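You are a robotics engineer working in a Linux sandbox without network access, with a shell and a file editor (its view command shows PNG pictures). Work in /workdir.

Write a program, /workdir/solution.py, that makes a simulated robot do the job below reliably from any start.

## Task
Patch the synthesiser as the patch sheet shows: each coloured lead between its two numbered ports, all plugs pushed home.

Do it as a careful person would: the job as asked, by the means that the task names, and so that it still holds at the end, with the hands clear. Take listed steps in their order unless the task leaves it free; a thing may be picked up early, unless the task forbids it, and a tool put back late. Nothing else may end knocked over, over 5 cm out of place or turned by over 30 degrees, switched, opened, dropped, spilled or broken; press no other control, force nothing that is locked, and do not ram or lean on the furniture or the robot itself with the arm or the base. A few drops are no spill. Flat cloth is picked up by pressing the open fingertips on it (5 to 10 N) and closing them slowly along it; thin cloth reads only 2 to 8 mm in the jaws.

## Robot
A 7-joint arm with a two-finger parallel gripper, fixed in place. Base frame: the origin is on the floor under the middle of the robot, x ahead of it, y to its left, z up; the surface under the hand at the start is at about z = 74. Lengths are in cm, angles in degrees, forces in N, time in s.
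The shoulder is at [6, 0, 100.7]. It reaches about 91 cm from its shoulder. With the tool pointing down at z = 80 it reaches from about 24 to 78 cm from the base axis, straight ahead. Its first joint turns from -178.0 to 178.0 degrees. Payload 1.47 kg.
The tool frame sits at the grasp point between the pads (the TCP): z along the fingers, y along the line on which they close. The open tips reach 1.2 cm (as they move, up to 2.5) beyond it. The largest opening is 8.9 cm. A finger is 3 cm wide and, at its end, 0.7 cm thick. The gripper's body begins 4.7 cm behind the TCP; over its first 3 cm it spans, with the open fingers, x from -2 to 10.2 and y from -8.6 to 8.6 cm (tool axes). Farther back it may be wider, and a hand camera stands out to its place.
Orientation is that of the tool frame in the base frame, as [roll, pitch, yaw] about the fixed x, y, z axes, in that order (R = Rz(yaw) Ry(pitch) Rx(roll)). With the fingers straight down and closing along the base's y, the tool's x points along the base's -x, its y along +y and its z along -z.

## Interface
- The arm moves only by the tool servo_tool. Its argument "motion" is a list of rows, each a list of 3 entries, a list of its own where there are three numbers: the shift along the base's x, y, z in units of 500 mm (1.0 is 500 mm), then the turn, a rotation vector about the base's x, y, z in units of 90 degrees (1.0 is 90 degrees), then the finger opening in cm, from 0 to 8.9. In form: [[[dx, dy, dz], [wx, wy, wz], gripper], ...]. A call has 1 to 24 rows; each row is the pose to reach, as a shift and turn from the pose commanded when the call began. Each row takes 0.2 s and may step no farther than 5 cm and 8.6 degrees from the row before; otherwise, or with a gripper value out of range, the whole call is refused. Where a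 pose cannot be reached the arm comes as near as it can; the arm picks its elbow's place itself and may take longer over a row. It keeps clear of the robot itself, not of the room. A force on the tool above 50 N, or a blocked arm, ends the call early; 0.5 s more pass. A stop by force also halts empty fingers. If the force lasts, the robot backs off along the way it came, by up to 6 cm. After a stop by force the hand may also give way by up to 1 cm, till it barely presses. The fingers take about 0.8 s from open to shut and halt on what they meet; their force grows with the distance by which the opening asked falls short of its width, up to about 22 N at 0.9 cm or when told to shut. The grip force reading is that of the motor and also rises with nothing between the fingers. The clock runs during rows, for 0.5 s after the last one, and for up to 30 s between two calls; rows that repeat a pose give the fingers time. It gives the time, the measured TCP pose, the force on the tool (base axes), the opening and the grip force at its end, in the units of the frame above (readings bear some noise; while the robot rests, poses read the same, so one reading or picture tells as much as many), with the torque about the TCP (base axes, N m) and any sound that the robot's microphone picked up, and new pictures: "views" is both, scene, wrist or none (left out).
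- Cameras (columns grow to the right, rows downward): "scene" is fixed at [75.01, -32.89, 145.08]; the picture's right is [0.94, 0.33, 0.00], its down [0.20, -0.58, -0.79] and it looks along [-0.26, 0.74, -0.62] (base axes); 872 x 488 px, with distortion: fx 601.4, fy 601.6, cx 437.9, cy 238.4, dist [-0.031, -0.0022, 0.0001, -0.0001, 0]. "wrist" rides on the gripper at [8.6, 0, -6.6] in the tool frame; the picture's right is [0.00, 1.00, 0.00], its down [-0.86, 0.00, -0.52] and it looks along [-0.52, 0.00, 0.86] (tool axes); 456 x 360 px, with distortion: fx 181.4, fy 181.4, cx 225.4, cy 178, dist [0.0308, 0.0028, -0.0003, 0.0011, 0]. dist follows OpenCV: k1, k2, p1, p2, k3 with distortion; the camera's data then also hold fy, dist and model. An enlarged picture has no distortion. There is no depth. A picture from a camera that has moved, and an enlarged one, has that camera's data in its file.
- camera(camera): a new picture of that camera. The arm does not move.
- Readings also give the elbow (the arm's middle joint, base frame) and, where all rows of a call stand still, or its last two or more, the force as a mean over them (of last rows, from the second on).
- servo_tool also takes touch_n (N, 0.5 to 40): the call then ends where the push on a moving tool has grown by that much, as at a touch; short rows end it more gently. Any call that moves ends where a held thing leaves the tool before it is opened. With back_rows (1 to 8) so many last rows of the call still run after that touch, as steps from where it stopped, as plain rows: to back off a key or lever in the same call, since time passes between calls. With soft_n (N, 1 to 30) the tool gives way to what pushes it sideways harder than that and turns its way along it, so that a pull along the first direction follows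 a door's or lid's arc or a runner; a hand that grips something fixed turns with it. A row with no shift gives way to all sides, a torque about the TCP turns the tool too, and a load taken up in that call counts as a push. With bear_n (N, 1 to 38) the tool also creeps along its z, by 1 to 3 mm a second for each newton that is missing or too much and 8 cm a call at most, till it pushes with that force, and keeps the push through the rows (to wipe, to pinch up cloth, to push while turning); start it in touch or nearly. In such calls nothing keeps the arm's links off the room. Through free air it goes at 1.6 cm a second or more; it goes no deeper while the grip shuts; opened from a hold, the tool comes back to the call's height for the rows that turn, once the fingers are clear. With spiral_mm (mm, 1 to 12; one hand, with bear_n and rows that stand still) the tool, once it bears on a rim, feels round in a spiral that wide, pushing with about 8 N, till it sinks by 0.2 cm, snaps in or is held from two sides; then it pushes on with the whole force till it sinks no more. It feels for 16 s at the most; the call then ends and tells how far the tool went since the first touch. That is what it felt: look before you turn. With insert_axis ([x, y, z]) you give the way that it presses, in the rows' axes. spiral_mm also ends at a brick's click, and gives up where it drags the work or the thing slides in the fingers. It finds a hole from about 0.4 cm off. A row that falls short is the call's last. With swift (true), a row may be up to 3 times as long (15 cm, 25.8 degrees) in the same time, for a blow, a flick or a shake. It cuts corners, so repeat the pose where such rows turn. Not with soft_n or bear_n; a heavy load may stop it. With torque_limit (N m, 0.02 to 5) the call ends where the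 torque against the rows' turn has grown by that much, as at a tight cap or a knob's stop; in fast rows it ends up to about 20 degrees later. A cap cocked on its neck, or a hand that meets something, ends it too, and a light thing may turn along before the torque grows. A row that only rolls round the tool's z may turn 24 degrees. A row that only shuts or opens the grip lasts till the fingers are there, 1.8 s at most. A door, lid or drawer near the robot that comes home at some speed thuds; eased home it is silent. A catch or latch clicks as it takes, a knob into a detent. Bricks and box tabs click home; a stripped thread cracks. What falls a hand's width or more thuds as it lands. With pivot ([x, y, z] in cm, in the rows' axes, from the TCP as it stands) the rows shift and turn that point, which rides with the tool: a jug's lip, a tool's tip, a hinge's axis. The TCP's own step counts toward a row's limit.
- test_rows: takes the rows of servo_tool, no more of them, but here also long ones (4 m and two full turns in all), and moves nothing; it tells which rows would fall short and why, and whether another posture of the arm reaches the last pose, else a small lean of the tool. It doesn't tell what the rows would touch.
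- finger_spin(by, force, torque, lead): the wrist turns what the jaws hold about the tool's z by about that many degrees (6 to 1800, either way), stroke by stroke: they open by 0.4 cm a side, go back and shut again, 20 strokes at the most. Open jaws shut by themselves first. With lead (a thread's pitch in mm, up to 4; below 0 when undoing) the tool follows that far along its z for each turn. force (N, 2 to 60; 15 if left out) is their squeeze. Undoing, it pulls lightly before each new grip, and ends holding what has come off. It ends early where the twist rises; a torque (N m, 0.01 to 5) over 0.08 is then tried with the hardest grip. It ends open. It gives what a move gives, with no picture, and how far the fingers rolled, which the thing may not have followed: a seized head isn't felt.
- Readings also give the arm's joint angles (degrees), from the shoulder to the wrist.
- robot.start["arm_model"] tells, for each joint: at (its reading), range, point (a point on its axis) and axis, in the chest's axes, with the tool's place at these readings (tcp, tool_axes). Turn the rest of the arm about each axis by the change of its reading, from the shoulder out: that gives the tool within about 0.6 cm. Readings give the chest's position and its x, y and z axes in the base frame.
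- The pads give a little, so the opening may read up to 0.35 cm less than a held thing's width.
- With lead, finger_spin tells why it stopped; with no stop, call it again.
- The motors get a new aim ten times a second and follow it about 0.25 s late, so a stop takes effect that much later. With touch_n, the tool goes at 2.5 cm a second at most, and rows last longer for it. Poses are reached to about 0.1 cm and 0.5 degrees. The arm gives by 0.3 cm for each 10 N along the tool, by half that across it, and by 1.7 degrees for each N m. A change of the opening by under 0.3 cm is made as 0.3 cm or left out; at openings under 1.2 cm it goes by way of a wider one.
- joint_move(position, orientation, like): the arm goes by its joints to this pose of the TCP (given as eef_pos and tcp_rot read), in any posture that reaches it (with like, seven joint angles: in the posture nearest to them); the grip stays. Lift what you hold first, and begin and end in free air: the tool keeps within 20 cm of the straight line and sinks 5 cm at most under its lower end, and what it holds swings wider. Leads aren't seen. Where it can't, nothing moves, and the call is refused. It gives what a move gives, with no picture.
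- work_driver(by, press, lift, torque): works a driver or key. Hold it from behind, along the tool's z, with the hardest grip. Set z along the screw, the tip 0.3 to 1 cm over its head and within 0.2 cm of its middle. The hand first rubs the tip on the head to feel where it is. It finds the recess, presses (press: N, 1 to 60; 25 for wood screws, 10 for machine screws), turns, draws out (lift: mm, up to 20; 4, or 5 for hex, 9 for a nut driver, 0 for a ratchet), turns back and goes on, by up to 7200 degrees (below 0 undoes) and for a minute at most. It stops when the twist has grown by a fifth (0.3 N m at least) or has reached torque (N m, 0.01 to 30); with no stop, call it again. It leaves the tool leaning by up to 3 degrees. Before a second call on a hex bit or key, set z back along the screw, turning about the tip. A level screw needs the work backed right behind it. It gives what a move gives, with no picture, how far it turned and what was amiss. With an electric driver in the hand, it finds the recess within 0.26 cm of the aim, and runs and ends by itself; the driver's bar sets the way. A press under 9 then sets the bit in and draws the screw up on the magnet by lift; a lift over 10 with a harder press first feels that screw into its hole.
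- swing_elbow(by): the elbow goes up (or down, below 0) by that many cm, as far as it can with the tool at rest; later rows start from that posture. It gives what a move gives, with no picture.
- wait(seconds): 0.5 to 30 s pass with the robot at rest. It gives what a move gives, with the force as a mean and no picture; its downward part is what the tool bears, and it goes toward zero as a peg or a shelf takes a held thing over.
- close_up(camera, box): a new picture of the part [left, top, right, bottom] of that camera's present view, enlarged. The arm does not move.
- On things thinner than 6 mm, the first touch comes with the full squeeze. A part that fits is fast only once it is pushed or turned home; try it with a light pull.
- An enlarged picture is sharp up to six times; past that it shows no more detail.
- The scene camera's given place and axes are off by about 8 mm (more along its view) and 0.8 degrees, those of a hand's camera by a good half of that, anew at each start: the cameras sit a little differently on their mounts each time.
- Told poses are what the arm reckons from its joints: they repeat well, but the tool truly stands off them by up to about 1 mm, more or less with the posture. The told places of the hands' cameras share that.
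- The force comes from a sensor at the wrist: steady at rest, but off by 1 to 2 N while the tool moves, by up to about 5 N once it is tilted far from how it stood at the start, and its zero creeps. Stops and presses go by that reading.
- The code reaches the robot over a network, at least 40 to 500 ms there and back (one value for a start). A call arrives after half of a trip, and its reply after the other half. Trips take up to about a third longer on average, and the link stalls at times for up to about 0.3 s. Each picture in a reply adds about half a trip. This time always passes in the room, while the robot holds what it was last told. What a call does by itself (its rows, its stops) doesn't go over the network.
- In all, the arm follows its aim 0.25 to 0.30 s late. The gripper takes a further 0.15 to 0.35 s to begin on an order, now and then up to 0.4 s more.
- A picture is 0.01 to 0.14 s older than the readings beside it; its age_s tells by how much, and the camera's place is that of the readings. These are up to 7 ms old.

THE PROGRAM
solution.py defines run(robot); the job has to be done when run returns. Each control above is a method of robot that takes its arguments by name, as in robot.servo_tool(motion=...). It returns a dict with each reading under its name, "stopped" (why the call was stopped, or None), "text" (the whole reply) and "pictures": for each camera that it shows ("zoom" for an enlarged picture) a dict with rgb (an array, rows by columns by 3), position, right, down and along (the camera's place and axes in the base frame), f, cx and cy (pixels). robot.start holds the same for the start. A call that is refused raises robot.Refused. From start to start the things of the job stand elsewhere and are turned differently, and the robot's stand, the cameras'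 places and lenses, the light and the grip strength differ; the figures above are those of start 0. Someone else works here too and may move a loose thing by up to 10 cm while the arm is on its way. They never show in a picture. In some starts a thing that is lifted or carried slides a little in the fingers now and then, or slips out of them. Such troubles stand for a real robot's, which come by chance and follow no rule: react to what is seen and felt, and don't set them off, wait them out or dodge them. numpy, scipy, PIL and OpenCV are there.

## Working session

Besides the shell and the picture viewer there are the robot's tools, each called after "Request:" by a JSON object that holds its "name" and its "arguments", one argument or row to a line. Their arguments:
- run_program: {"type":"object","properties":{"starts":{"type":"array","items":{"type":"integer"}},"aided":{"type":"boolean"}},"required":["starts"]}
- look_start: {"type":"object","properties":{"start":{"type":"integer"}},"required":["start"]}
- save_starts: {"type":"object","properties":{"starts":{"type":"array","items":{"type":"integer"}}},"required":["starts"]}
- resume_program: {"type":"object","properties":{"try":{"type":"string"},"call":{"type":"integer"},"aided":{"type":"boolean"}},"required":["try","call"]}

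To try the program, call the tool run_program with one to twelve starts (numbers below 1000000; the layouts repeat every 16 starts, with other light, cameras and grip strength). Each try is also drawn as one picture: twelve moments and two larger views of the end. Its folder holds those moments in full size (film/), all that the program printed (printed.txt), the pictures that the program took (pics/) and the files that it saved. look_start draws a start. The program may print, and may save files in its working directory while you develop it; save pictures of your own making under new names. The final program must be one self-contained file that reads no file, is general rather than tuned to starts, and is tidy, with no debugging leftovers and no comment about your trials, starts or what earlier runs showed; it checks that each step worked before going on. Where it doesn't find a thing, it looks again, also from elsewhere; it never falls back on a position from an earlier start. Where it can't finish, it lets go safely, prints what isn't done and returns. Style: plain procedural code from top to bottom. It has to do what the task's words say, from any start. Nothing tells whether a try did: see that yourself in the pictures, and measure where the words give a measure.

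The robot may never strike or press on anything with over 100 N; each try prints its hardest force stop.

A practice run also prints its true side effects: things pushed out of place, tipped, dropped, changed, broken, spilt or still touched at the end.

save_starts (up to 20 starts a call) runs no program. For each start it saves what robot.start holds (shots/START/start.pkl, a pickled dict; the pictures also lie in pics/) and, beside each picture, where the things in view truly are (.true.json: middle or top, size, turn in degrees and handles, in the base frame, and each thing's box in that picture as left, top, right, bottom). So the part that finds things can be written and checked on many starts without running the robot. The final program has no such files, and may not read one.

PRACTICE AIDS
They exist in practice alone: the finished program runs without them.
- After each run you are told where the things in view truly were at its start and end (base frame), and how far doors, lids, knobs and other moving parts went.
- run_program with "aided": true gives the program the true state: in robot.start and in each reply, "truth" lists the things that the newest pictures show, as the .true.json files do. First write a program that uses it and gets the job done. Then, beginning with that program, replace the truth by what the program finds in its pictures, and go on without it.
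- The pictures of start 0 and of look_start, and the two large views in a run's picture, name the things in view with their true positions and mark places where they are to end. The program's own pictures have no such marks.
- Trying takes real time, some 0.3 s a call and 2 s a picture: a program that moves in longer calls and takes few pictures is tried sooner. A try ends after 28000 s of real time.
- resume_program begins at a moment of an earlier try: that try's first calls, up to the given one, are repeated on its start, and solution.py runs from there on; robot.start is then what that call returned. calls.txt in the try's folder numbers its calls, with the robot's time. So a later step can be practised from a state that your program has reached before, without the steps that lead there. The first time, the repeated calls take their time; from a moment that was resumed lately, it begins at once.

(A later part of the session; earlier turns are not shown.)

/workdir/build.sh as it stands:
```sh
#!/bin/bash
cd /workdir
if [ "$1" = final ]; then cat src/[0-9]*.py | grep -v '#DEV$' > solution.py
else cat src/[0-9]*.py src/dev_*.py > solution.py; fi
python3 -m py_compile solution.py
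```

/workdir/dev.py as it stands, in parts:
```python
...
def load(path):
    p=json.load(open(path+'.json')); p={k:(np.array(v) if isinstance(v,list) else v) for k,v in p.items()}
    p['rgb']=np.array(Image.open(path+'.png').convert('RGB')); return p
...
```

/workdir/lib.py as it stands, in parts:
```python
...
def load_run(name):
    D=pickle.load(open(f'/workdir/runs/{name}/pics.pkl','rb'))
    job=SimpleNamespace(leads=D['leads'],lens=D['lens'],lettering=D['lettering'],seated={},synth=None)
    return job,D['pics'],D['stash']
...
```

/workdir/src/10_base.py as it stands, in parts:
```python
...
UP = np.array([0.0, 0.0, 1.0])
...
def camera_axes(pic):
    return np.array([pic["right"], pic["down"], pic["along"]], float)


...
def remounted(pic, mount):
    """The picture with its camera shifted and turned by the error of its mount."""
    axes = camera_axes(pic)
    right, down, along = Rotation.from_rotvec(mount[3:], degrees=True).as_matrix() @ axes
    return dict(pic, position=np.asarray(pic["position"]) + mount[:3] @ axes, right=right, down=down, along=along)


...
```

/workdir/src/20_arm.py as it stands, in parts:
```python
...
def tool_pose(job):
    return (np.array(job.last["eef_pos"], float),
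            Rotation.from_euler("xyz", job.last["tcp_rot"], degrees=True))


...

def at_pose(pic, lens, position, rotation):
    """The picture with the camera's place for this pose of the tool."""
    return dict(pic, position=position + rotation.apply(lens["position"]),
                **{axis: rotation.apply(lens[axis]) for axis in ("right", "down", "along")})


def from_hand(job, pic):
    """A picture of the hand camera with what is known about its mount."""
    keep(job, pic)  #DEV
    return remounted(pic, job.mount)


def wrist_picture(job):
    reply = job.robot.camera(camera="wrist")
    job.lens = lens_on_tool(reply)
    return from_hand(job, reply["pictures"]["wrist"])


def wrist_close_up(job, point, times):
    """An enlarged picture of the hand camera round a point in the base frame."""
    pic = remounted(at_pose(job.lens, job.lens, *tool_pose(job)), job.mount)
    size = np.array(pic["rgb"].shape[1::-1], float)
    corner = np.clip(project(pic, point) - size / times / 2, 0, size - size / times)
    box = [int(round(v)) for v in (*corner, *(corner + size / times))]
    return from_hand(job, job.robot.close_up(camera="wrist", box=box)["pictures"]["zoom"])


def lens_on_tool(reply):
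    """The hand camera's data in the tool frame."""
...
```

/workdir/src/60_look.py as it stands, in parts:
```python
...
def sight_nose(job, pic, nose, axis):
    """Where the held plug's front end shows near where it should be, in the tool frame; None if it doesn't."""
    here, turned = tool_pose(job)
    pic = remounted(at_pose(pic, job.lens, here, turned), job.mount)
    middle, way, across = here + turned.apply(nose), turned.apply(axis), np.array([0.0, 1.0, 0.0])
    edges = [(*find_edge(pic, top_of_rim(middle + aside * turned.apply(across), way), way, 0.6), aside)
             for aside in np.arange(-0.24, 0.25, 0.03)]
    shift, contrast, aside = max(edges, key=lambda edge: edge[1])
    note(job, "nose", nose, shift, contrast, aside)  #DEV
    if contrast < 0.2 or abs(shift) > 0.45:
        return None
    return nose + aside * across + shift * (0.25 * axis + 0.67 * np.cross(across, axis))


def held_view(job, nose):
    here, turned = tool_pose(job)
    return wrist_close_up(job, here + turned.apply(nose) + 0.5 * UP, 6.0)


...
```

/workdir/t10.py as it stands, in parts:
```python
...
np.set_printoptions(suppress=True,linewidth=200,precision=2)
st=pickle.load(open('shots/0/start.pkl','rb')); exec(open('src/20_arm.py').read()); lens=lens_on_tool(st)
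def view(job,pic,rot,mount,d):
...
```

```bash
cd /workdir && cat src/30_sheet.py src/40_synth.py; cat lg.sh vs.py lib.py; ls runs runs/* | head -80
```

```text
# ---------------------------------------------------------------- the patch sheet

def dark_strips(pic):
    """Corners of the long dark four-sided patches on a light ground: top left first, then clockwise."""
    grey = cv2.GaussianBlur(log_grey(pic), (0, 0), 0.6)
    for level in np.arange(np.percentile(grey, 99) - 0.2, np.percentile(grey, 10), -0.12):
        contours, tree = cv2.findContours((grey > level).astype(np.uint8), cv2.RETR_CCOMP, cv2.CHAIN_APPROX_SIMPLE)
        for k, contour in enumerate(contours):
            if tree[0, k, 3] < 0 or cv2.contourArea(contour) < 400:
                continue
            mask = cv2.drawContours(np.zeros(grey.shape, np.uint8), [contour], 0, 1, -1) & (grey <= level)
            length = max(cv2.minAreaRect(contour)[1])
            mask = cv2.morphologyEx(mask, cv2.MORPH_CLOSE, np.ones((1, int(length / 30) * 2 + 1), np.uint8))
            mask = cv2.morphologyEx(mask, cv2.MORPH_OPEN, np.ones((3, int(length / 16) * 2 + 1), np.uint8))
            count, labels, stats, _ = cv2.connectedComponentsWithStats(mask)
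            if count < 2:
                continue
            spots = np.argwhere(labels == 1 + stats[1:, 4].argmax())[:, ::-1].astype(float)
            middle = spots.mean(0)
            axes = np.linalg.svd(spots - middle, full_matrices=False)[2]
            centre, along, across = rays(pic, [middle, middle + axes[0], middle + axes[1]])
            axes = axes * np.sign([[np.cross(centre, UP) @ (along - centre)], [centre[2] - across[2]]])
            local = (spots - middle) @ axes.T
            corners = spots[[np.argmax(local @ way) for way in ((-1, -1), (1, -1), (1, 1), (-1, 1))]]
            area = cv2.contourArea(corners.astype(np.float32))
            if 5 < np.ptp(local[:, 0]) ** 2 / max(area, 1) < 12 and 0.7 < len(spots) / area < 1.25:
                yield corners


def read_strip(pic, corners):
    """The leads as the dots under the port numbers show them, or None if they don't pair up."""
    flat = np.float32([[0, 0], [500, 0], [500, 60], [0, 60]]) + np.float32([0, 10])
    warp = cv2.getPerspectiveTransform(corners.astype(np.float32), flat)
    strip = cv2.warpPerspective(pic["rgb"], warp, (500, 70)).astype(np.float32)
    columns = np.round(250 + (np.arange(PORTS) - (PORTS - 1) / 2) * 40.3).astype(int)
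    dots = np.array([strip[52:58, x - 3:x + 4].mean((0, 1)) for x in columns])
    ground = np.median([strip[52:58, x + 18:x + 23].mean((0, 1)) for x in columns[:-1]], axis=0)
    paper = np.median(strip[2:5, 20:-20].reshape(-1, 3), axis=0)
    shades = (dots - ground) / np.maximum(paper - ground, 1)
    used = np.flatnonzero(np.abs(shades).max(1) > 0.25)
    if len(used) < 4 or len(used) % 2 or paper.mean() < 1.8 * ground.mean():
        return None
    apart = np.linalg.norm(shades[used, None] - shades[None, used], axis=2) + 9 * np.eye(len(used))
    partner, nearest = apart.argmin(1), np.sort(apart, axis=1)
    if np.any(partner[partner] != np.arange(len(used))) or np.any(nearest[:, 0] > 0.6 * nearest[:, 1]):
        return None
    return [SimpleNamespace(ports=(int(used[i]), int(used[j])), tint=tint(dots[used[[i, j]]].mean(0)) - tint(paper),
                            paper=tint(paper)) for i, j in enumerate(partner) if i < j]


def read_sheet(job):
    """Read the leads and their ports off the sheet behind the synthesiser; several readings have to agree."""
    synth, votes = job.synth, {}
    for back, aside, height, lean in ((13, 0, 21, 55), (15, -9, 24, 52), (15, 9, 24, 52), (22, 0, 26, 45)):
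        position = synth[:3] - back * ahead(synth[3]) + aside * rightward(synth[3]) + height * UP
        if not take_view_from(job, position, hand(easy_heading(job, position, synth[3], 5.0), lean)):
            continue
        pic = wrist_picture(job)
        strips = sorted(dark_strips(pic), key=lambda c: (read_strip(pic, c) is None, -np.ptp(c[:, 0])))
        if not strips:
            continue
        times = np.clip(0.7 * pic["rgb"].shape[1] / np.ptp(strips[0][:, 0]), 1.2, 3.0)
        zoom = wrist_close_up(job, pic["position"] + 40 * rays(pic, strips[0].mean(0))[0], times)
        for leads in filter(None, (read_strip(zoom, corners) for corners in dark_strips(zoom))):
            votes.setdefault(tuple(lead.ports for lead in leads), []).append(leads)
        readings = max(votes.values(), key=len, default=[])
        note(job, "sheet", {k: len(v) for k, v in votes.items()})  #DEV
        if len(readings) >= max(3, 0.7 * sum(map(len, votes.values()))):
            job.leads = readings[len(readings) // 2]
            return True
    return False


# ---------------------------------------------------------------- the synthesiser's row of ports

def port_places(synth):
    """synth is (x, y, z, heading): the middle of the row and the way into the ports. Port 1 comes first."""
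    return synth[:3] + ((np.arange(PORTS) - (PORTS - 1) / 2) * PITCH)[:, None] * rightward(synth[3])


def disc_score(face, cell):
    """How much darker each spot of a flattened panel is than its surround on every side."""
    k = int(1.0 / cell)
    y, x = np.mgrid[-k:k + 1, -k:k + 1] * cell
    r, angle = np.hypot(x, y), np.arctan2(y, x)
    masks = [r < 0.45] + [(r > 0.68) & (r < 0.95) & (np.cos(angle - q * np.pi / 4) > 0.9) for q in range(8)]
    means = [cv2.filter2D(face, -1, m.astype(np.float32) / np.float32(m.sum())) for m in masks]
    return np.min(means[1:], axis=0) - means[0]


def search_ports(pic, near, heading, turn=36.0, depth=16.0, aside=18.0):
    """The best row of twelve dark discs round a guessed place, and how many of them show."""
    grey, cell = log_grey(pic), PITCH / 16
    span = 16 * (PORTS - 1)
    best = (-np.inf, None, 0)
    for h in heading + np.arange(-turn, turn + 1, 2.0):
        for d in np.arange(-depth, depth + 0.1, 0.5):
            grid = plane(at_height(near, TABLE + PORT_HEIGHT) + d * ahead(h), rightward(h), -UP,
                         span * cell + 2 * aside, 3.6, cell)
            score = np.clip(disc_score(sample(pic, grey, grid), cell), -0.1, 0.5)
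            width = score.shape[1] - span
            each = np.array([score[5:-5, 16 * k:16 * k + width] for k in range(PORTS)])
            total = each.sum(0)
            j, i = np.unravel_index(total.argmax(), total.shape)
            if total[j, i] > best[0]:
                best = (total[j, i], np.r_[grid[j + 5, i + span // 2], h], int((each[:, j, i] > 0.15).sum()))
    return best[1], best[2]


def sight_port(pic, grey, place, heading, reach):
    """The pixel at the middle of the port's dark disc near a place, or None if it doesn't show."""
    right = rightward(heading)
    if not in_view(pic, place + 0.95 * np.array([right, -right, UP, -UP])).all():
        return None
    grid = plane(place, right, -UP, 2 + 2 * reach, 2 + 2 * reach, 0.05)
    score = disc_score(sample(pic, grey, grid), 0.05)[20:-20, 20:-20]
    j, i = np.unravel_index(score.argmax(), score.shape)
    if score[j, i] < 0.2 or min(i, j) == 0 or max(i, j) == len(score) - 1:
        return None
    middle = grid[j + 20, i + 20]
    y, x = np.mgrid[-38:39, -38:39] * 0.025
    r = np.hypot(x, y)
    rim = (r > 0.72) & (r < 0.95)
    for _ in range(3):
        patch = sample(pic, grey, plane(middle, right, -UP, 1.9, 1.9, 0.025))
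        a, b, c = np.linalg.lstsq(np.c_[np.ones(rim.sum()), x[rim], y[rim]], patch[rim], rcond=None)[0]
        dark = a + b * x + c * y - patch
        weight = np.clip(1.6 * dark / max(np.median(dark[(r > 0.3) & (r < 0.42)]), 0.05) - 0.3, 0, 1)
        weight = np.where(r < 0.35, 1.0, weight) * (r < 0.75)
        middle = middle + (right * (weight * x).sum() - UP * (weight * y).sum()) / weight.sum()
    if abs(np.sqrt(weight.sum() / np.pi) * 0.025 - DISC_RADIUS) > 0.07:
        return None
    return project(pic, middle)


def sight_ports(pic, synth, reach):
    """Indices and pixels of the free ports that show near where they are expected."""
    grey = log_grey(pic)
    seen = [(k, sight_port(pic, grey, place, synth[3], reach)) for k, place in enumerate(port_places(synth))]
    seen = [(k, uv) for k, uv in seen if uv is not None]
    return np.array([k for k, _ in seen], int), np.array([uv for _, uv in seen]).reshape(-1, 2)


def port_misfit(pic, synth, seen):
    """Distances between sighted and expected ports, as angles of view in milliradians."""
    return ((project(pic, port_places(synth)[seen[0]]) - seen[1]) * 1000 / pic["f"]).ravel()


def fit_synth_and_mount(pics, synth):
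    """The synthesiser's place and the error of the camera's mount that fit all these views best."""
    x = np.r_[synth, np.zeros(6)]
    for reach in (1.0, 0.6, 0.4):
        seen = [sight_ports(remounted(pic, x[4:]), x[:4], reach) for pic in pics]

        def misfit(v):
            return np.concatenate([port_misfit(remounted(pic, v[4:]), v[:4], s) for pic, s in zip(pics, seen)]
                                  + [v[4:] * 3.0, [(v[2] - TABLE - PORT_HEIGHT) * 2.0]])

        fit = least_squares(misfit, x, loss="soft_l1", f_scale=1.5)
        x = fit.x
    return x[:4], x[4:], sum(len(s[0]) for s in seen), float(np.median(np.abs(fit.fun)))


def refit_synth(pic, synth):
    """The synthesiser's place on the table from the ports in one more view, and how many of them fit."""
    place = synth
    for reach in (0.9, 0.4):
        seen = sight_ports(pic, place, reach)
        place = least_squares(lambda v: np.r_[port_misfit(pic, v, seen), (v - synth) * [1.0, 1.0, 50.0, 0.5]],
                              place, loss="soft_l1", f_scale=1.5).x
    return place, np.sum(np.abs(port_misfit(pic, place, seen)).reshape(-1, 2).max(1) < 8)


def sight_ring(pic, place, heading):
    """The middle of the bright ring round a port's hole near that place, or None if it doesn't show."""
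    r = np.hypot(*np.mgrid[-20:21, -20:21]) * 0.025
    bright, dark = (r > 0.21) & (r < 0.29), (r < 0.17) | ((r > 0.33) & (r < 0.5))
    grid = plane(place, rightward(heading), -UP, 1.8, 1.8, 0.025)
    score = cv2.matchTemplate(sample(pic, log_grey(pic), grid), np.float32(bright / bright.sum() - dark / dark.sum()),
                              cv2.TM_CCOEFF_NORMED)
    j, i = np.unravel_index(score.argmax(), score.shape)
    return grid[j + 20, i + 20] if score[j, i] > 0.3 else None


def lettering(pic, grey, synth, spare=0.0):
    """The band of print above the ports, which no plug hides, as it shows if the synthesiser stands there."""
    band = sample(pic, grey, plane(synth[:3] + 1.75 * UP, rightward(synth[3]), -UP, 36.0 + 2 * spare, 2.0, 0.125))
    return cv2.GaussianBlur(band, (0, 0), 0.8) - cv2.blur(band, (17, 5))


def track_synth(job, pic):
    """The synthesiser's place by its lettering, searched for widely if it has been moved; None if not found."""
    grey = log_grey(pic)

    def misfit(v):
        band = lettering(pic, grey, np.r_[v[:2], job.synth[2], v[2]])
        return (band / np.linalg.norm(band) - job.lettering / np.linalg.norm(job.lettering)).ravel()

    for turn, reach in ((3.0, 1.5), (24.0, 12.0)):
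        best = (-np.inf, None)
        for heading in job.synth[3] + np.arange(-turn, turn + 0.1, 1.0):
            for depth in np.arange(-reach, reach + 0.1, 0.3):
                middle = job.synth[:3] + depth * ahead(heading)
                scores = cv2.matchTemplate(lettering(pic, grey, np.r_[middle, heading], reach), job.lettering,
                                           cv2.TM_CCOEFF_NORMED)[0]
                if scores.max() > best[0]:
                    aside = scores.argmax() * 0.125 - reach
                    best = (scores.max(), np.r_[(middle + aside * rightward(heading))[:2], heading])
        fit = minimize(lambda v: misfit(v) @ misfit(v), best[1], method="Nelder-Mead",
                       options=dict(initial_simplex=best[1] + np.vstack([np.zeros(3), np.diag([0.1, 0.1, 0.4])]),
                                    xatol=0.005, fatol=1e-4))
        note(job, "track", fit.x - job.synth[[0, 1, 3]], 1 - fit.fun / 2)  #DEV
        if 1 - fit.fun / 2 > 0.6:
            return np.r_[fit.x[:2], job.synth[2], fit.x[2]]
    return None


def survey_synth(job, near, heading):
    """Find the ports, and use them from several sides to learn how the camera sits on the hand."""
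    job.mount = np.zeros(6)
    pics = [wrist_picture(job)]
    synth, count = search_ports(pics[0], near, heading)
    if count < PORTS - 2:
        return False
    for back, aside, height, turn, lean, roll in ((11, 0, 14, 0, 48, 0), (7, -5, 8, 0, 20, -12),
                                                  (7, 7, 8, 22, 20, 10), (10, 0, 7, 0, 0, 0)):
        position = synth[:3] - back * ahead(synth[3]) + job.side * aside * rightward(synth[3]) + height * UP
        rotation = hand(easy_heading(job, position, synth[3] + job.side * turn, 0.0), lean, job.side * roll)
        if within_reach(job, [(position, rotation)]) and move(job, position, rotation, rest=3):
            pics.append(wrist_picture(job))
            pics.append(wrist_close_up(job, synth[:3], 2.0))
    synth, mount, count, misfit = fit_synth_and_mount(pics, synth)
    note(job, "survey", synth, mount, count, misfit)  #DEV
    if len(pics) < 5 or count < 3 * PORTS or misfit > 3.0:
        return False
    job.synth, job.mount, job.lettering = synth, mount, None
    return True



#!/bin/bash
# compact log: lg.sh run [pattern]
grep -E "^ *[0-9.]+ +(${2:-==|order|survey|sheet|relay|pinch|spiral|refused})|Error|Traceback" /workdir/runs/$1/out.txt | cut -c1-${3:-120}
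"""view stash entries: vs.py run idx..."""
from lib import *
job,P,S=load_run(sys.argv[1]); ims=[]
for i in map(int,sys.argv[2:]):
    e=S[i]; job.synth=e['synth']; job.seated=e['seated']; row_=[]
    for j in e['views']:
        p=pic_of(job,P[j]); im=p['rgb'].copy()
        if 'plug' in e:
            pl=e['plug']
            for b in (0,BARREL): cv2.circle(im,tuple(map(int,project(p,pl[:3]-b*plug_axis(pl)))),2,(0,255,0) if b==0 else (255,0,0),-1)
        for u in project(p,e.get('path',np.zeros((0,3)))).astype(int): cv2.circle(im,tuple(map(int,u)),1,(0,255,255),-1)
        row_.append(im[::-1,::-1])
    if 'chart' in e:
        c=draw_chart(e['chart'],e['plug'],e.get('path'),22 if 'path' in e else 14)
        row_.append(c[:360,:456])
    else:
        d=29 if len(e['views'])==1 else 19
        row_.append(show(with_shares(job,p,d))[::-1,::-1])
    ims+=row_+[np.zeros((2,2,3),np.uint8)]*(4-len(row_))
dev.sheet(ims,4,scale=0.8)
import dev,pickle,json,time,glob,sys,numpy as np
np.set_printoptions(suppress=True,linewidth=200,precision=2)
for f in sorted(glob.glob('/workdir/src/[0-9]*.py')): exec(open(f).read())
def _fmt(v):
    if isinstance(v, np.ndarray): return str(np.round(v.astype(float), 2).tolist())
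    if isinstance(v, (float, np.floating)): return "%.2f" % v
    return str(v)
def note(job,*a): print('   ',*[_fmt(v) for v in a])
COL=np.array([[0,80,255],[255,140,0],[150,0,220],[255,90,150],[255,255,255]])
IDX=dict(blue=0,orange=1,purple=2,pink=3,white=4)
def show(v): return np.uint8(np.clip(np.nan_to_num(v['shares'])@COL,0,255))
def load_run(name):
    D=pickle.load(open(f'/workdir/runs/{name}/pics.pkl','rb'))
    job=SimpleNamespace(leads=D['leads'],lens=D['lens'],lettering=D['lettering'],seated={},synth=None)
    return job,D['pics'],D['stash']
def pic_of(job,e):
    R=Rotation.from_euler('xyz',e['rot'],degrees=True)
    p=remounted(e['pic'],e['mount']); p['hand axes']=R.apply(camera_axes(job.lens)); return p
def draw_chart(chart,plug,path=None,size=14):
    sc=360/size; im=np.zeros((360,360,3),np.uint8); g=grasp_point(plug); c=g if path is None else g-6*ahead(plug[3])
    px=lambda p:(int(180+sc*((p[:3]-c)@rightward(plug[3]))),int(180-sc*((p[:3]-c)@ahead(plug[3]))))
    for p in chart[np.argsort(chart[:,2])]: cv2.circle(im,px(p),2,(COL[int(p[3])]*(1 if p[2]>g[2]+0.5 else 0.45)).tolist(),-1)
    h=plug[3]; pts=[px(g+a*ahead(h)+b*rightward(h)) for a,b in ((1.5,1.75),(1.5,-1.75),(-1.5,-1.75),(-1.5,1.75))]
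    cv2.polylines(im,[np.array(pts)],True,(0,255,0),1)
    if path is not None:
        for p in path: cv2.circle(im,px(p),2,(0,255,255),-1)
    return im
runs:
002_start0
003_start0
003_start1
003_start2
003_start3
003_start4
003_start5
003_start6
003_start7
004_start10
004_start11
004_start12
004_start13
004_start14
004_start15
004_start8
004_start9
005_start0
006_start0
007_start0
008_start0
008_start10
008_start3
008_start8

runs/002_start0:
calls.txt
film
film.png
log.pkl
pics
printed.txt
solution.py

runs/003_start0:
calls.txt
film
film.png
log.pkl
pics
printed.txt
solution.py

runs/003_start1:
calls.txt
film
film.png
log.pkl
pics
printed.txt
solution.py

runs/003_start2:
calls.txt
film
film.png
log.pkl
pics
printed.txt
solution.py

runs/003_start3:
calls.txt
film
film.png
log.pkl
pics
printed.txt
solution.py

runs/003_start4:
calls.txt
film
film.png
log.pkl
pics
printed.txt
solution.py
```

Request:
{"name": "run_program", "arguments": {
  "starts": [0,3,8,10],
  "aided": true
}}

```text
start 0: the program ran to its end; ended at 8 s after 3 calls; force stops 0; side effects: none; picture: runs/009_start0/film.png
truly, at the start (base frame, cm): orange synth lead middle [61.2, 13.5, 74.7]; orange synth plug middle [70.2, 18.9, 74.9], turned 131.0 degrees; orange synth plug middle [67.8, 21.7, 74.9], turned 131.0 degrees; white synth lead middle [56.3, 19.0, 74.7]; white synth plug middle [65.3, 24.4, 74.9], turned 131.0 degrees; white synth plug middle [62.9, 27.2, 74.9], turned 131.0 degrees; blue synth lead middle [51.4, 24.6, 74.7]; blue synth plug middle [60.5, 30.0, 74.9], turned 131.0 degrees; blue synth plug middle [58.0, 32.8, 74.9], turned 131.0 degrees; pink synth lead middle [46.5, 30.2, 74.7]; pink synth plug middle [55.6, 35.6, 74.9], turned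 131.0 degrees; pink synth plug middle [53.2, 38.4, 74.9], turned 131.0 degrees; purple synth lead middle [41.7, 35.8, 74.7]; purple synth plug middle [50.7, 41.2, 74.9], turned 131.0 degrees; purple synth plug middle [48.3, 44.0, 74.9], turned 131.0 degrees
truly, at the end (base frame, cm): orange synth lead middle [61.2, 13.5, 74.7]; orange synth plug middle [70.2, 18.9, 74.9], turned 131.0 degrees; orange synth plug middle [67.8, 21.7, 74.9], turned 131.0 degrees; white synth lead middle [56.3, 19.0, 74.7]; white synth plug middle [65.3, 24.4, 74.9], turned 131.0 degrees; white synth plug middle [62.9, 27.2, 74.9], turned 131.0 degrees; blue synth lead middle [51.4, 24.6, 74.7]; blue synth plug middle [60.5, 30.0, 74.9], turned 131.0 degrees; blue synth plug middle [58.0, 32.8, 74.9], turned 131.0 degrees; pink synth lead middle [46.5, 30.2, 74.7]; pink synth plug middle [55.6, 35.6, 74.9], turned 131.0 degrees; pink synth plug middle [53.2, 38.4, 74.9], turned 131.0 degrees; purple synth lead middle [41.7, 35.8, 74.7]; purple synth plug middle [50.7, 41.2, 74.9], turned 131.0 degrees; purple synth plug middle [48.3, 44.0, 74.9], turned 131.0 degrees; lead board middle [53.4, 26.4, 74.2], turned 131.0 degrees
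y", line 248, in wrist_picture
    job.lens = lens_on_tool(reply)
               ~~~~~~~~~~~~^^^^^^^
  File "solution.py", line 264, in lens_on_tool
    back = Rotation.from_euler("xyz", reply["tcp_rot"], degrees=True).inv()
                                      ~~~~~^^^^^^^^^^^
KeyError: 'tcp_rot'

start 3: the program ran to its end; ended at 7 s after 3 calls; force stops 0; side effects: none; picture: runs/009_start3/film.png
truly, at the start (base frame, cm): orange synth lead middle [44.3, 36.8, 74.7]; orange synth plug middle [46.2, 47.2, 74.9], turned 180.0 degrees; orange synth plug middle [42.5, 47.2, 74.9], turned 180.0 degrees; white synth lead middle [36.9, 36.8, 74.7]; white synth plug middle [38.8, 47.2, 74.9], turned 180.0 degrees; white synth plug middle [35.1, 47.2, 74.9], turned 180.0 degrees; blue synth lead middle [29.5, 36.8, 74.7]; blue synth plug middle [31.4, 47.2, 74.9], turned 180.0 degrees; blue synth plug middle [27.7, 47.2, 74.9], turned 180.0 degrees; pink synth lead middle [22.1, 36.8, 74.7]; pink synth plug middle [24.0, 47.2, 74.9], turned 180.0 degrees; pink synth plug middle [20.3, 47.2, 74.9], turned 180.0 degrees; purple synth lead middle [14.7, 36.8, 74.7]; purple synth plug middle [16.6, 47.2, 74.9], turned 180.0 degrees; purple synth plug middle [12.9, 47.2, 74.9], turned 180.0 degrees; patchable synthesiser middle [21.9, 67.7, 77.9], turned -1.0 degrees
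truly, at the end (base frame, cm): orange synth lead middle [44.3, 36.8, 74.7]; orange synth plug middle [46.2, 47.2, 74.9], turned 180.0 degrees; orange synth plug middle [42.5, 47.2, 74.9], turned 180.0 degrees; white synth lead middle [36.9, 36.8, 74.7]; white synth plug middle [38.8, 47.2, 74.9], turned 180.0 degrees; white synth plug middle [35.1, 47.2, 74.9], turned 180.0 degrees; blue synth lead middle [29.5, 36.8, 74.7]; blue synth plug middle [31.4, 47.2, 74.9], turned 180.0 degrees; blue synth plug middle [27.7, 47.2, 74.9], turned 180.0 degrees; pink synth lead middle [22.1, 36.8, 74.7]; pink synth plug middle [24.0, 47.2, 74.9], turned 180.0 degrees; pink synth plug middle [20.3, 47.2, 74.9], turned 180.0 degrees; purple synth lead middle [14.7, 36.8, 74.7]; purple synth plug middle [16.6, 47.2, 74.9], turned 180.0 degrees; purple synth plug middle [12.9, 47.2, 74.9], turned 180.0 degrees; lead board middle [29.5, 39.5, 74.2], turned 180.0 degrees
y", line 248, in wrist_picture
    job.lens = lens_on_tool(reply)
               ~~~~~~~~~~~~^^^^^^^
  File "solution.py", line 264, in lens_on_tool
    back = Rotation.from_euler("xyz", reply["tcp_rot"], degrees=True).inv()
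                                      ~~~~~^^^^^^^^^^^
KeyError: 'tcp_rot'

start 8: the program ran to its end; ended at 9 s after 3 calls; force stops 0; side effects: none; picture: runs/009_start8/film.png
truly, at the start (base frame, cm): orange synth lead middle [31.9, -39.3, 74.7]; orange synth plug middle [42.2, -41.1, 74.9], turned 90.0 degrees; orange synth plug middle [42.2, -37.4, 74.9], turned 90.0 degrees; white synth lead middle [31.8, -31.9, 74.7]; white synth plug middle [42.2, -33.7, 74.9], turned 90.0 degrees; white synth plug middle [42.2, -30.0, 74.9], turned 90.0 degrees; blue synth lead middle [31.8, -24.5, 74.7]; blue synth plug middle [42.2, -26.3, 74.9], turned 90.0 degrees; blue synth plug middle [42.2, -22.6, 74.9], turned 90.0 degrees; pink synth lead middle [31.8, -17.1, 74.7]; pink synth plug middle [42.2, -18.9, 74.9], turned 90.0 degrees; pink synth plug middle [42.2, -15.2, 74.9], turned 90.0 degrees; purple synth lead middle [31.8, -9.7, 74.7]; purple synth plug middle [42.2, -11.5, 74.9], turned 90.0 degrees; purple synth plug middle [42.2, -7.8, 74.9], turned 90.0 degrees; patchable synthesiser middle [59.2, -18.7, 77.9], turned -79.0 degrees
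truly, at the end (base frame, cm): orange synth lead middle [31.9, -39.3, 74.7]; orange synth plug middle [42.2, -41.1, 74.9], turned 90.0 degrees; orange synth plug middle [42.2, -37.4, 74.9], turned 90.0 degrees; white synth lead middle [31.8, -31.9, 74.7]; white synth plug middle [42.2, -33.7, 74.9], turned 90.0 degrees; white synth plug middle [42.2, -30.0, 74.9], turned 90.0 degrees; blue synth lead middle [31.8, -24.5, 74.7]; blue synth plug middle [42.2, -26.3, 74.9], turned 90.0 degrees; blue synth plug middle [42.2, -22.6, 74.9], turned 90.0 degrees; pink synth lead middle [31.8, -17.1, 74.7]; pink synth plug middle [42.2, -18.9, 74.9], turned 90.0 degrees; pink synth plug middle [42.2, -15.2, 74.9], turned 90.0 degrees; purple synth lead middle [31.8, -9.7, 74.7]; purple synth plug middle [42.2, -11.5, 74.9], turned 90.0 degrees; purple synth plug middle [42.2, -7.8, 74.9], turned 90.0 degrees; lead board middle [34.5, -24.5, 74.2], turned 90.0 degrees
y", line 248, in wrist_picture
    job.lens = lens_on_tool(reply)
               ~~~~~~~~~~~~^^^^^^^
  File "solution.py", line 264, in lens_on_tool
    back = Rotation.from_euler("xyz", reply["tcp_rot"], degrees=True).inv()
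                                      ~~~~~^^^^^^^^^^^
KeyError: 'tcp_rot'

start 10: the program ran to its end; ended at 5 s after 3 calls; force stops 0; side effects: none; picture: runs/009_start10/film.png
truly, at the start (base frame, cm): orange synth lead middle [39.3, 20.6, 74.7]; orange synth plug middle [45.6, 12.1, 74.9], turned 46.0 degrees; orange synth plug middle [48.1, 14.8, 74.9], turned 46.0 degrees; white synth lead middle [44.4, 26.0, 74.7]; white synth plug middle [50.7, 17.5, 74.9], turned 46.0 degrees; white synth plug middle [53.2, 20.2, 74.9], turned 46.0 degrees; blue synth lead middle [49.5, 31.4, 74.7]; blue synth plug middle [55.8, 22.9, 74.9], turned 46.0 degrees; blue synth plug middle [58.3, 25.6, 74.9], turned 46.0 degrees; pink synth lead middle [54.6, 36.7, 74.7]; pink synth plug middle [60.9, 28.2, 74.9], turned 46.0 degrees; pink synth plug middle [63.4, 30.9, 74.9], turned 46.0 degrees; purple synth lead middle [59.7, 42.1, 74.7]; purple synth plug middle [66.0, 33.6, 74.9], turned 46.0 degrees; purple synth plug middle [68.5, 36.3, 74.9], turned 46.0 degrees; lead board middle [51.4, 29.5, 74.2], turned 46.0 degrees
truly, at the end (base frame, cm): orange synth lead middle [39.3, 20.6, 74.7]; orange synth plug middle [45.6, 12.1, 74.9], turned 46.0 degrees; orange synth plug middle [48.1, 14.8, 74.9], turned 46.0 degrees; white synth lead middle [44.4, 26.0, 74.7]; white synth plug middle [50.7, 17.5, 74.9], turned 46.0 degrees; white synth plug middle [53.2, 20.2, 74.9], turned 46.0 degrees; blue synth lead middle [49.5, 31.4, 74.7]; blue synth plug middle [55.8, 22.9, 74.9], turned 46.0 degrees; blue synth plug middle [58.3, 25.6, 74.9], turned 46.0 degrees; pink synth lead middle [54.6, 36.7, 74.7]; pink synth plug middle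 [60.9, 28.2, 74.9], turned 46.0 degrees; pink synth plug middle [63.4, 30.9, 74.9], turned 46.0 degrees; purple synth lead middle [59.7, 42.1, 74.7]; purple synth plug middle [66.0, 33.6, 74.9], turned 46.0 degrees; purple synth plug middle [68.5, 36.3, 74.9], turned 46.0 degrees; lead board middle [51.4, 29.5, 74.2], turned 46.0 degrees
y", line 248, in wrist_picture
    job.lens = lens_on_tool(reply)
               ~~~~~~~~~~~~^^^^^^^
  File "solution.py", line 264, in lens_on_tool
    back = Rotation.from_euler("xyz", reply["tcp_rot"], degrees=True).inv()
                                      ~~~~~^^^^^^^^^^^
KeyError: 'tcp_rot'
```

```bash
cd /workdir && cat > t22.py <<'E'
from lib import *
job,P,S=load_run(sys.argv[1])
print(job.lens['position'],camera_axes(job.lens).round(4))
for e in P[:400]:
    p=e['pic']
    if p.get('dist') is None: continue
    L=lens_on_tool(dict(pictures=dict(wrist=p),eef_pos=e['pos'],tcp_rot=e['rot']))
    d=Rotation.from_matrix(camera_axes(L)@camera_axes(job.lens).T).as_rotvec(degrees=True)
    print(e['by'],L['position']-job.lens['position'],d)
E
python3 t22.py 008_start0 | head -24; python3 - <<'E'
import pickle
s=pickle.load(open('/workdir/shots/0/start.pkl','rb'))
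print({k:(v if k not in('pictures','arm_model','text','truth') else '..') for k,v in s.items()})
print({k:(v if k!='rgb' else '..') for k,v in s['pictures']['wrist'].items()})
E
```

```text
[ 8.63 -0.1  -6.62] [[ 0.    1.   -0.  ]
 [-0.86  0.   -0.52]
 [-0.52  0.    0.86]]
survey_synth [0.06 0.04 0.01] [-0.01  0.    0.01]
survey_synth [ 0.08  0.04 -0.02] [0.01 0.03 0.01]
survey_synth [0.11 0.05 0.04] [ 0.05  0.01 -0.02]
survey_synth [0.11 0.08 0.01] [-0.06  0.01  0.03]
survey_synth [0.07 0.08 0.02] [0.01 0.05 0.  ]
read_sheet [ 0.12  0.05 -0.02] [-0.01  0.06 -0.02]
overview [0.07 0.06 0.02] [0.   0.02 0.03]
plug_in [0.09 0.07 0.05] [-0.    0.04  0.06]
overview [0.04 0.05 0.03] [-0.03 -0.01  0.06]
overview [ 0.07  0.05 -0.  ] [-0.05 -0.   -0.  ]
plug_in [0.06 0.05 0.03] [ 0.04 -0.01 -0.  ]
overview [0.05 0.05 0.04] [-0.04  0.03  0.05]
plug_in [0.07 0.06 0.03] [0.01 0.01 0.03]
overview [0.1  0.05 0.04] [ 0.03  0.04 -0.  ]
overview [0.09 0.08 0.02] [ 0.01  0.07 -0.02]
plug_in [0.08 0.06 0.01] [0.04 0.04 0.07]
overview [0.09 0.03 0.01] [-0.02 -0.02  0.03]
overview [0.06 0.07 0.02] [-0.01 -0.02 -0.02]
overview [ 0.08  0.02 -0.  ] [0.05 0.   0.03]
overview [0.09 0.06 0.04] [ 0.02 -0.    0.04]
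overview [0.1  0.01 0.02] [ 0.03 -0.01  0.03]
{'stopped': None, 'text': '..', 'clock': 0.0, 'eef_pos': [18.98, 44.61, 110.67], 'tcp_rot': [180.0, 0.0, -179.9], 'force': [0.0, 0.0, 0.0], 'torque': [0.0, 0.0, 0.0], 'grip_width': 8.88, 'grasp_force': 0.0, 'joint angles': [72.6, -2.2, 1.1, 96.5, 0.0, 85.7, -106.4], 'elbow': [7.09, 3.89, 130.19], 'chest position': [0.0, 0.0, 100.7], 'chest axes': [[1.0, 0.0, 0.0], [0.0, 1.0, 0.0], [0.0, 0.0, 1.0]], 'pictures': '..', 'arm_model': '..'}
{'position': array([ 10.35,  44.49, 117.29]), 'right': array([-2.2e-03,  1.0e+00,  8.0e-04]), 'down': array([0.8558, 0.0015, 0.5172]), 'along': array([ 0.5172,  0.0019, -0.8558]), 'f': 181.4, 'cx': 225.4, 'cy': 178.0, 'fy': 181.4, 'dist': array([ 0.0308,  0.0028, -0.0003,  0.0011,  0.    ]), 'model': 'radial', 'age_s': 0.069, 'rgb': '..'}
```

```bash
cd /workdir && python3 - <<'E'
import re
def sub(f,a,b):
    s=open(f).read(); assert s.count(a)==1,(f,a,s.count(a)); open(f,'w').write(s.replace(a,b))
sub('src/20_arm.py','''def at_pose(pic, lens, position, rotation):
    """The picture with the camera's place for this pose of the tool."""
    return dict(pic, position=position + rotation.apply(lens["position"]),
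                **{axis: rotation.apply(lens[axis]) for axis in ("right", "down", "along")})
''','''def at_tool(job, pic):
    """A picture of the hand camera, with its place reckoned from the tool's last reading."""
    here, turned = tool_pose(job)
    axes = {axis: turned.apply(job.lens[axis]) for axis in ("right", "down", "along")}
    return remounted(dict(pic, position=here + turned.apply(job.lens["position"]), **axes), job.mount)
''')
sub('src/20_arm.py','''    reply = job.robot.camera(camera="wrist")
    job.lens = lens_on_tool(reply)
    return from_hand(job, reply["pictures"]["wrist"])
''','''    return from_hand(job, job.robot.camera(camera="wrist")["pictures"]["wrist"])
''')
sub('src/20_arm.py','''    pic = remounted(at_pose(job.lens, job.lens, *tool_pose(job)), job.mount)
''','''    pic = at_tool(job, job.lens)
''')
sub('src/60_look.py','''    pic = remounted(at_pose(pic, job.lens, here, turned), job.mount)
''','')
sub('src/60_look.py','''    return wrist_close_up(job, here + turned.apply(nose) + 0.5 * UP, 6.0)
''','''    return at_tool(job, wrist_close_up(job, here + turned.apply(nose) + 0.5 * UP, 6.0))
''')
E
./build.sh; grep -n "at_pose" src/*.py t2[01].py
```

```text
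(no output)
```

Request:
{"name": "run_program", "arguments": {
  "starts": [0,3,8,10],
  "aided": true
}}

```text
start 0: the program ran to its end; ended at 794 s after 488 calls; force stops 0; side effects: none; picture: runs/010_start0/film.png
truly, at the start (base frame, cm): orange synth lead middle [61.2, 13.5, 74.7]; orange synth plug middle [70.2, 18.9, 74.9], turned 131.0 degrees; orange synth plug middle [67.8, 21.7, 74.9], turned 131.0 degrees; white synth lead middle [56.3, 19.0, 74.7]; white synth plug middle [65.3, 24.4, 74.9], turned 131.0 degrees; white synth plug middle [62.9, 27.2, 74.9], turned 131.0 degrees; blue synth lead middle [51.4, 24.6, 74.7]; blue synth plug middle [60.5, 30.0, 74.9], turned 131.0 degrees; blue synth plug middle [58.0, 32.8, 74.9], turned 131.0 degrees; pink synth lead middle [46.5, 30.2, 74.7]; pink synth plug middle [55.6, 35.6, 74.9], turned 131.0 degrees; pink synth plug middle [53.2, 38.4, 74.9], turned 131.0 degrees; purple synth lead middle [41.7, 35.8, 74.7]; purple synth plug middle [50.7, 41.2, 74.9], turned 131.0 degrees; purple synth plug middle [48.3, 44.0, 74.9], turned 131.0 degrees
truly, at the end (base frame, cm): orange synth lead middle [56.1, 32.9, 77.0]; orange synth plug middle [56.3, 43.0, 77.6], turned 135.0 degrees; orange synth plug middle [65.2, 34.3, 77.6], turned 136.0 degrees; white synth lead middle [63.0, 22.1, 75.8]; white synth plug middle [71.8, 27.8, 77.6], turned 135.0 degrees; white synth plug middle [69.5, 29.9, 77.6], turned 135.0 degrees; blue synth lead middle [49.1, 36.2, 75.9]; blue synth plug middle [58.6, 40.8, 77.6], turned 136.0 degrees; blue synth plug middle [51.9, 47.4, 77.6], turned 136.0 degrees; pink synth lead middle [56.5, 30.1, 76.0]; pink synth plug middle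 [67.4, 32.1, 77.6], turned 135.0 degrees; pink synth plug middle [62.9, 36.5, 77.6], turned 135.0 degrees; purple synth lead middle [60.2, 26.5, 76.4]; purple synth plug middle [74.0, 25.6, 77.6], turned 135.0 degrees; purple synth plug middle [60.7, 38.7, 77.6], turned 135.0 degrees; lead board middle [53.5, 26.4, 74.2], turned 131.0 degrees
All leads are patched.

start 3: the program ran to its end; ended at 1041 s after 664 calls; force stops 0; side effects: none; picture: runs/010_start3/film.png
truly, at the start (base frame, cm): orange synth lead middle [44.3, 36.8, 74.7]; orange synth plug middle [46.2, 47.2, 74.9], turned 180.0 degrees; orange synth plug middle [42.5, 47.2, 74.9], turned 180.0 degrees; white synth lead middle [36.9, 36.8, 74.7]; white synth plug middle [38.8, 47.2, 74.9], turned 180.0 degrees; white synth plug middle [35.1, 47.2, 74.9], turned 180.0 degrees; blue synth lead middle [29.5, 36.8, 74.7]; blue synth plug middle [31.4, 47.2, 74.9], turned 180.0 degrees; blue synth plug middle [27.7, 47.2, 74.9], turned 180.0 degrees; pink synth lead middle [22.1, 36.8, 74.7]; pink synth plug middle [24.0, 47.2, 74.9], turned 180.0 degrees; pink synth plug middle [20.3, 47.2, 74.9], turned 180.0 degrees; purple synth lead middle [14.7, 36.8, 74.7]; purple synth plug middle [16.6, 47.2, 74.9], turned 180.0 degrees; purple synth plug middle [12.9, 47.2, 74.9], turned 180.0 degrees; patchable synthesiser middle [21.9, 67.7, 77.9], turned -1.0 degrees
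truly, at the end (base frame, cm): orange synth lead middle [19.4, 51.1, 76.2]; orange synth plug middle [14.0, 59.8, 77.6], turned 179.0 degrees; orange synth plug middle [26.3, 59.5, 77.6], turned 178.0 degrees; white synth lead middle [33.3, 49.2, 76.0]; white synth plug middle [35.6, 59.3, 77.6], turned 179.0 degrees; white synth plug middle [32.5, 59.4, 77.6], turned 179.0 degrees; blue synth lead middle [11.7, 51.0, 75.9]; blue synth plug middle [7.8, 59.9, 77.6], turned 179.0 degrees; blue synth plug middle [17.0, 59.7, 77.6], turned 179.0 degrees; pink synth lead middle [26.5, 49.3, 75.9]; pink synth plug middle [29.4, 59.4, 77.6], turned 179.0 degrees; pink synth plug middle [23.3, 59.6, 77.6], turned 179.0 degrees; purple synth lead middle [29.0, 50.2, 76.3]; purple synth plug middle [38.7, 59.3, 77.6], turned 179.0 degrees; purple synth plug middle [20.2, 59.6, 77.6], turned 179.0 degrees; lead board middle [29.5, 39.5, 74.2], turned 180.0 degrees
All leads are patched.

start 8: the program ran to its end; ended at 896 s after 553 calls; force stops 0; side effects: none; picture: runs/010_start8/film.png
truly, at the start (base frame, cm): orange synth lead middle [31.9, -39.3, 74.7]; orange synth plug middle [42.2, -41.1, 74.9], turned 90.0 degrees; orange synth plug middle [42.2, -37.4, 74.9], turned 90.0 degrees; white synth lead middle [31.8, -31.9, 74.7]; white synth plug middle [42.2, -33.7, 74.9], turned 90.0 degrees; white synth plug middle [42.2, -30.0, 74.9], turned 90.0 degrees; blue synth lead middle [31.8, -24.5, 74.7]; blue synth plug middle [42.2, -26.3, 74.9], turned 90.0 degrees; blue synth plug middle [42.2, -22.6, 74.9], turned 90.0 degrees; pink synth lead middle [31.8, -17.1, 74.7]; pink synth plug middle [42.2, -18.9, 74.9], turned 90.0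 degrees; pink synth plug middle [42.2, -15.2, 74.9], turned 90.0 degrees; purple synth lead middle [31.8, -9.7, 74.7]; purple synth plug middle [42.2, -11.5, 74.9], turned 90.0 degrees; purple synth plug middle [42.2, -7.8, 74.9], turned 90.0 degrees; patchable synthesiser middle [59.2, -18.7, 77.9], turned -79.0 degrees
truly, at the end (base frame, cm): orange synth lead middle [44.3, -21.6, 76.7]; orange synth plug middle [49.7, -12.7, 77.6], turned 102.0 degrees; orange synth plug middle [52.2, -24.8, 77.6], turned 102.0 degrees; white synth lead middle [43.7, -34.5, 75.9]; white synth plug middle [54.0, -33.9, 77.6], turned 101.0 degrees; white synth plug middle [53.4, -30.9, 77.6], turned 101.0 degrees; blue synth lead middle [45.3, -17.4, 76.7]; blue synth plug middle [50.4, -15.7, 77.6], turned 102.0 degrees; blue synth plug middle [48.5, -6.6, 77.6], turned 102.0 degrees; pink synth lead middle [42.9, -28.4, 75.8]; pink synth plug middle [52.8, -27.9, 77.6], turned 102.0 degrees; pink synth plug middle [51.6, -21.8, 77.6], turned 102.0 degrees; purple synth lead middle [43.8, -28.4, 76.3]; purple synth plug middle [54.6, -37.0, 77.6], turned 101.0 degrees; purple synth plug middle [51.0, -18.8, 77.6], turned 102.0 degrees; lead board middle [34.5, -24.5, 74.2], turned 90.0 degrees
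All leads are patched.

start 10: the program ran to its end; ended at 1043 s after 566 calls; force stops 0; side effects: none; picture: runs/010_start10/film.png
truly, at the start (base frame, cm): orange synth lead middle [39.3, 20.6, 74.7]; orange synth plug middle [45.6, 12.1, 74.9], turned 46.0 degrees; orange synth plug middle [48.1, 14.8, 74.9], turned 46.0 degrees; white synth lead middle [44.4, 26.0, 74.7]; white synth plug middle [50.7, 17.5, 74.9], turned 46.0 degrees; white synth plug middle [53.2, 20.2, 74.9], turned 46.0 degrees; blue synth lead middle [49.5, 31.4, 74.7]; blue synth plug middle [55.8, 22.9, 74.9], turned 46.0 degrees; blue synth plug middle [58.3, 25.6, 74.9], turned 46.0 degrees; pink synth lead middle [54.6, 36.7, 74.7]; pink synth plug middle [60.9, 28.2, 74.9], turned 46.0 degrees; pink synth plug middle [63.4, 30.9, 74.9], turned 46.0 degrees; purple synth lead middle [59.7, 42.1, 74.7]; purple synth plug middle [66.0, 33.6, 74.9], turned 46.0 degrees; purple synth plug middle [68.5, 36.3, 74.9], turned 46.0 degrees; lead board middle [51.4, 29.5, 74.2], turned 46.0 degrees
truly, at the end (base frame, cm): orange synth lead middle [59.1, 25.2, 76.1]; orange synth plug middle [64.1, 15.6, 77.6], turned 54.0 degrees; orange synth plug middle [71.4, 25.6, 77.6], turned 54.0 degrees; white synth lead middle [50.7, 14.5, 75.9]; white synth plug middle [58.6, 8.2, 77.6], turned 54.0 degrees; white synth plug middle [60.4, 10.6, 77.6], turned 54.0 degrees; blue synth lead middle [63.5, 28.9, 76.7]; blue synth plug middle [69.6, 23.1, 77.6], turned 54.0 degrees; blue synth plug middle [75.1, 30.6, 77.6], turned 55.0 degrees; pink synth lead middle [58.3, 23.1, 75.6]; pink synth plug middle [62.2, 13.2, 77.6], turned 54.0 degrees; pink synth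 plug middle [65.9, 18.1, 77.6], turned 54.0 degrees; purple synth lead middle [57.8, 19.7, 77.0]; purple synth plug middle [67.8, 20.6, 77.6], turned 54.0 degrees; purple synth plug middle [56.8, 5.7, 77.6], turned 54.0 degrees; lead board middle [51.4, 29.6, 74.2], turned 47.0 degrees
All leads are patched.
```

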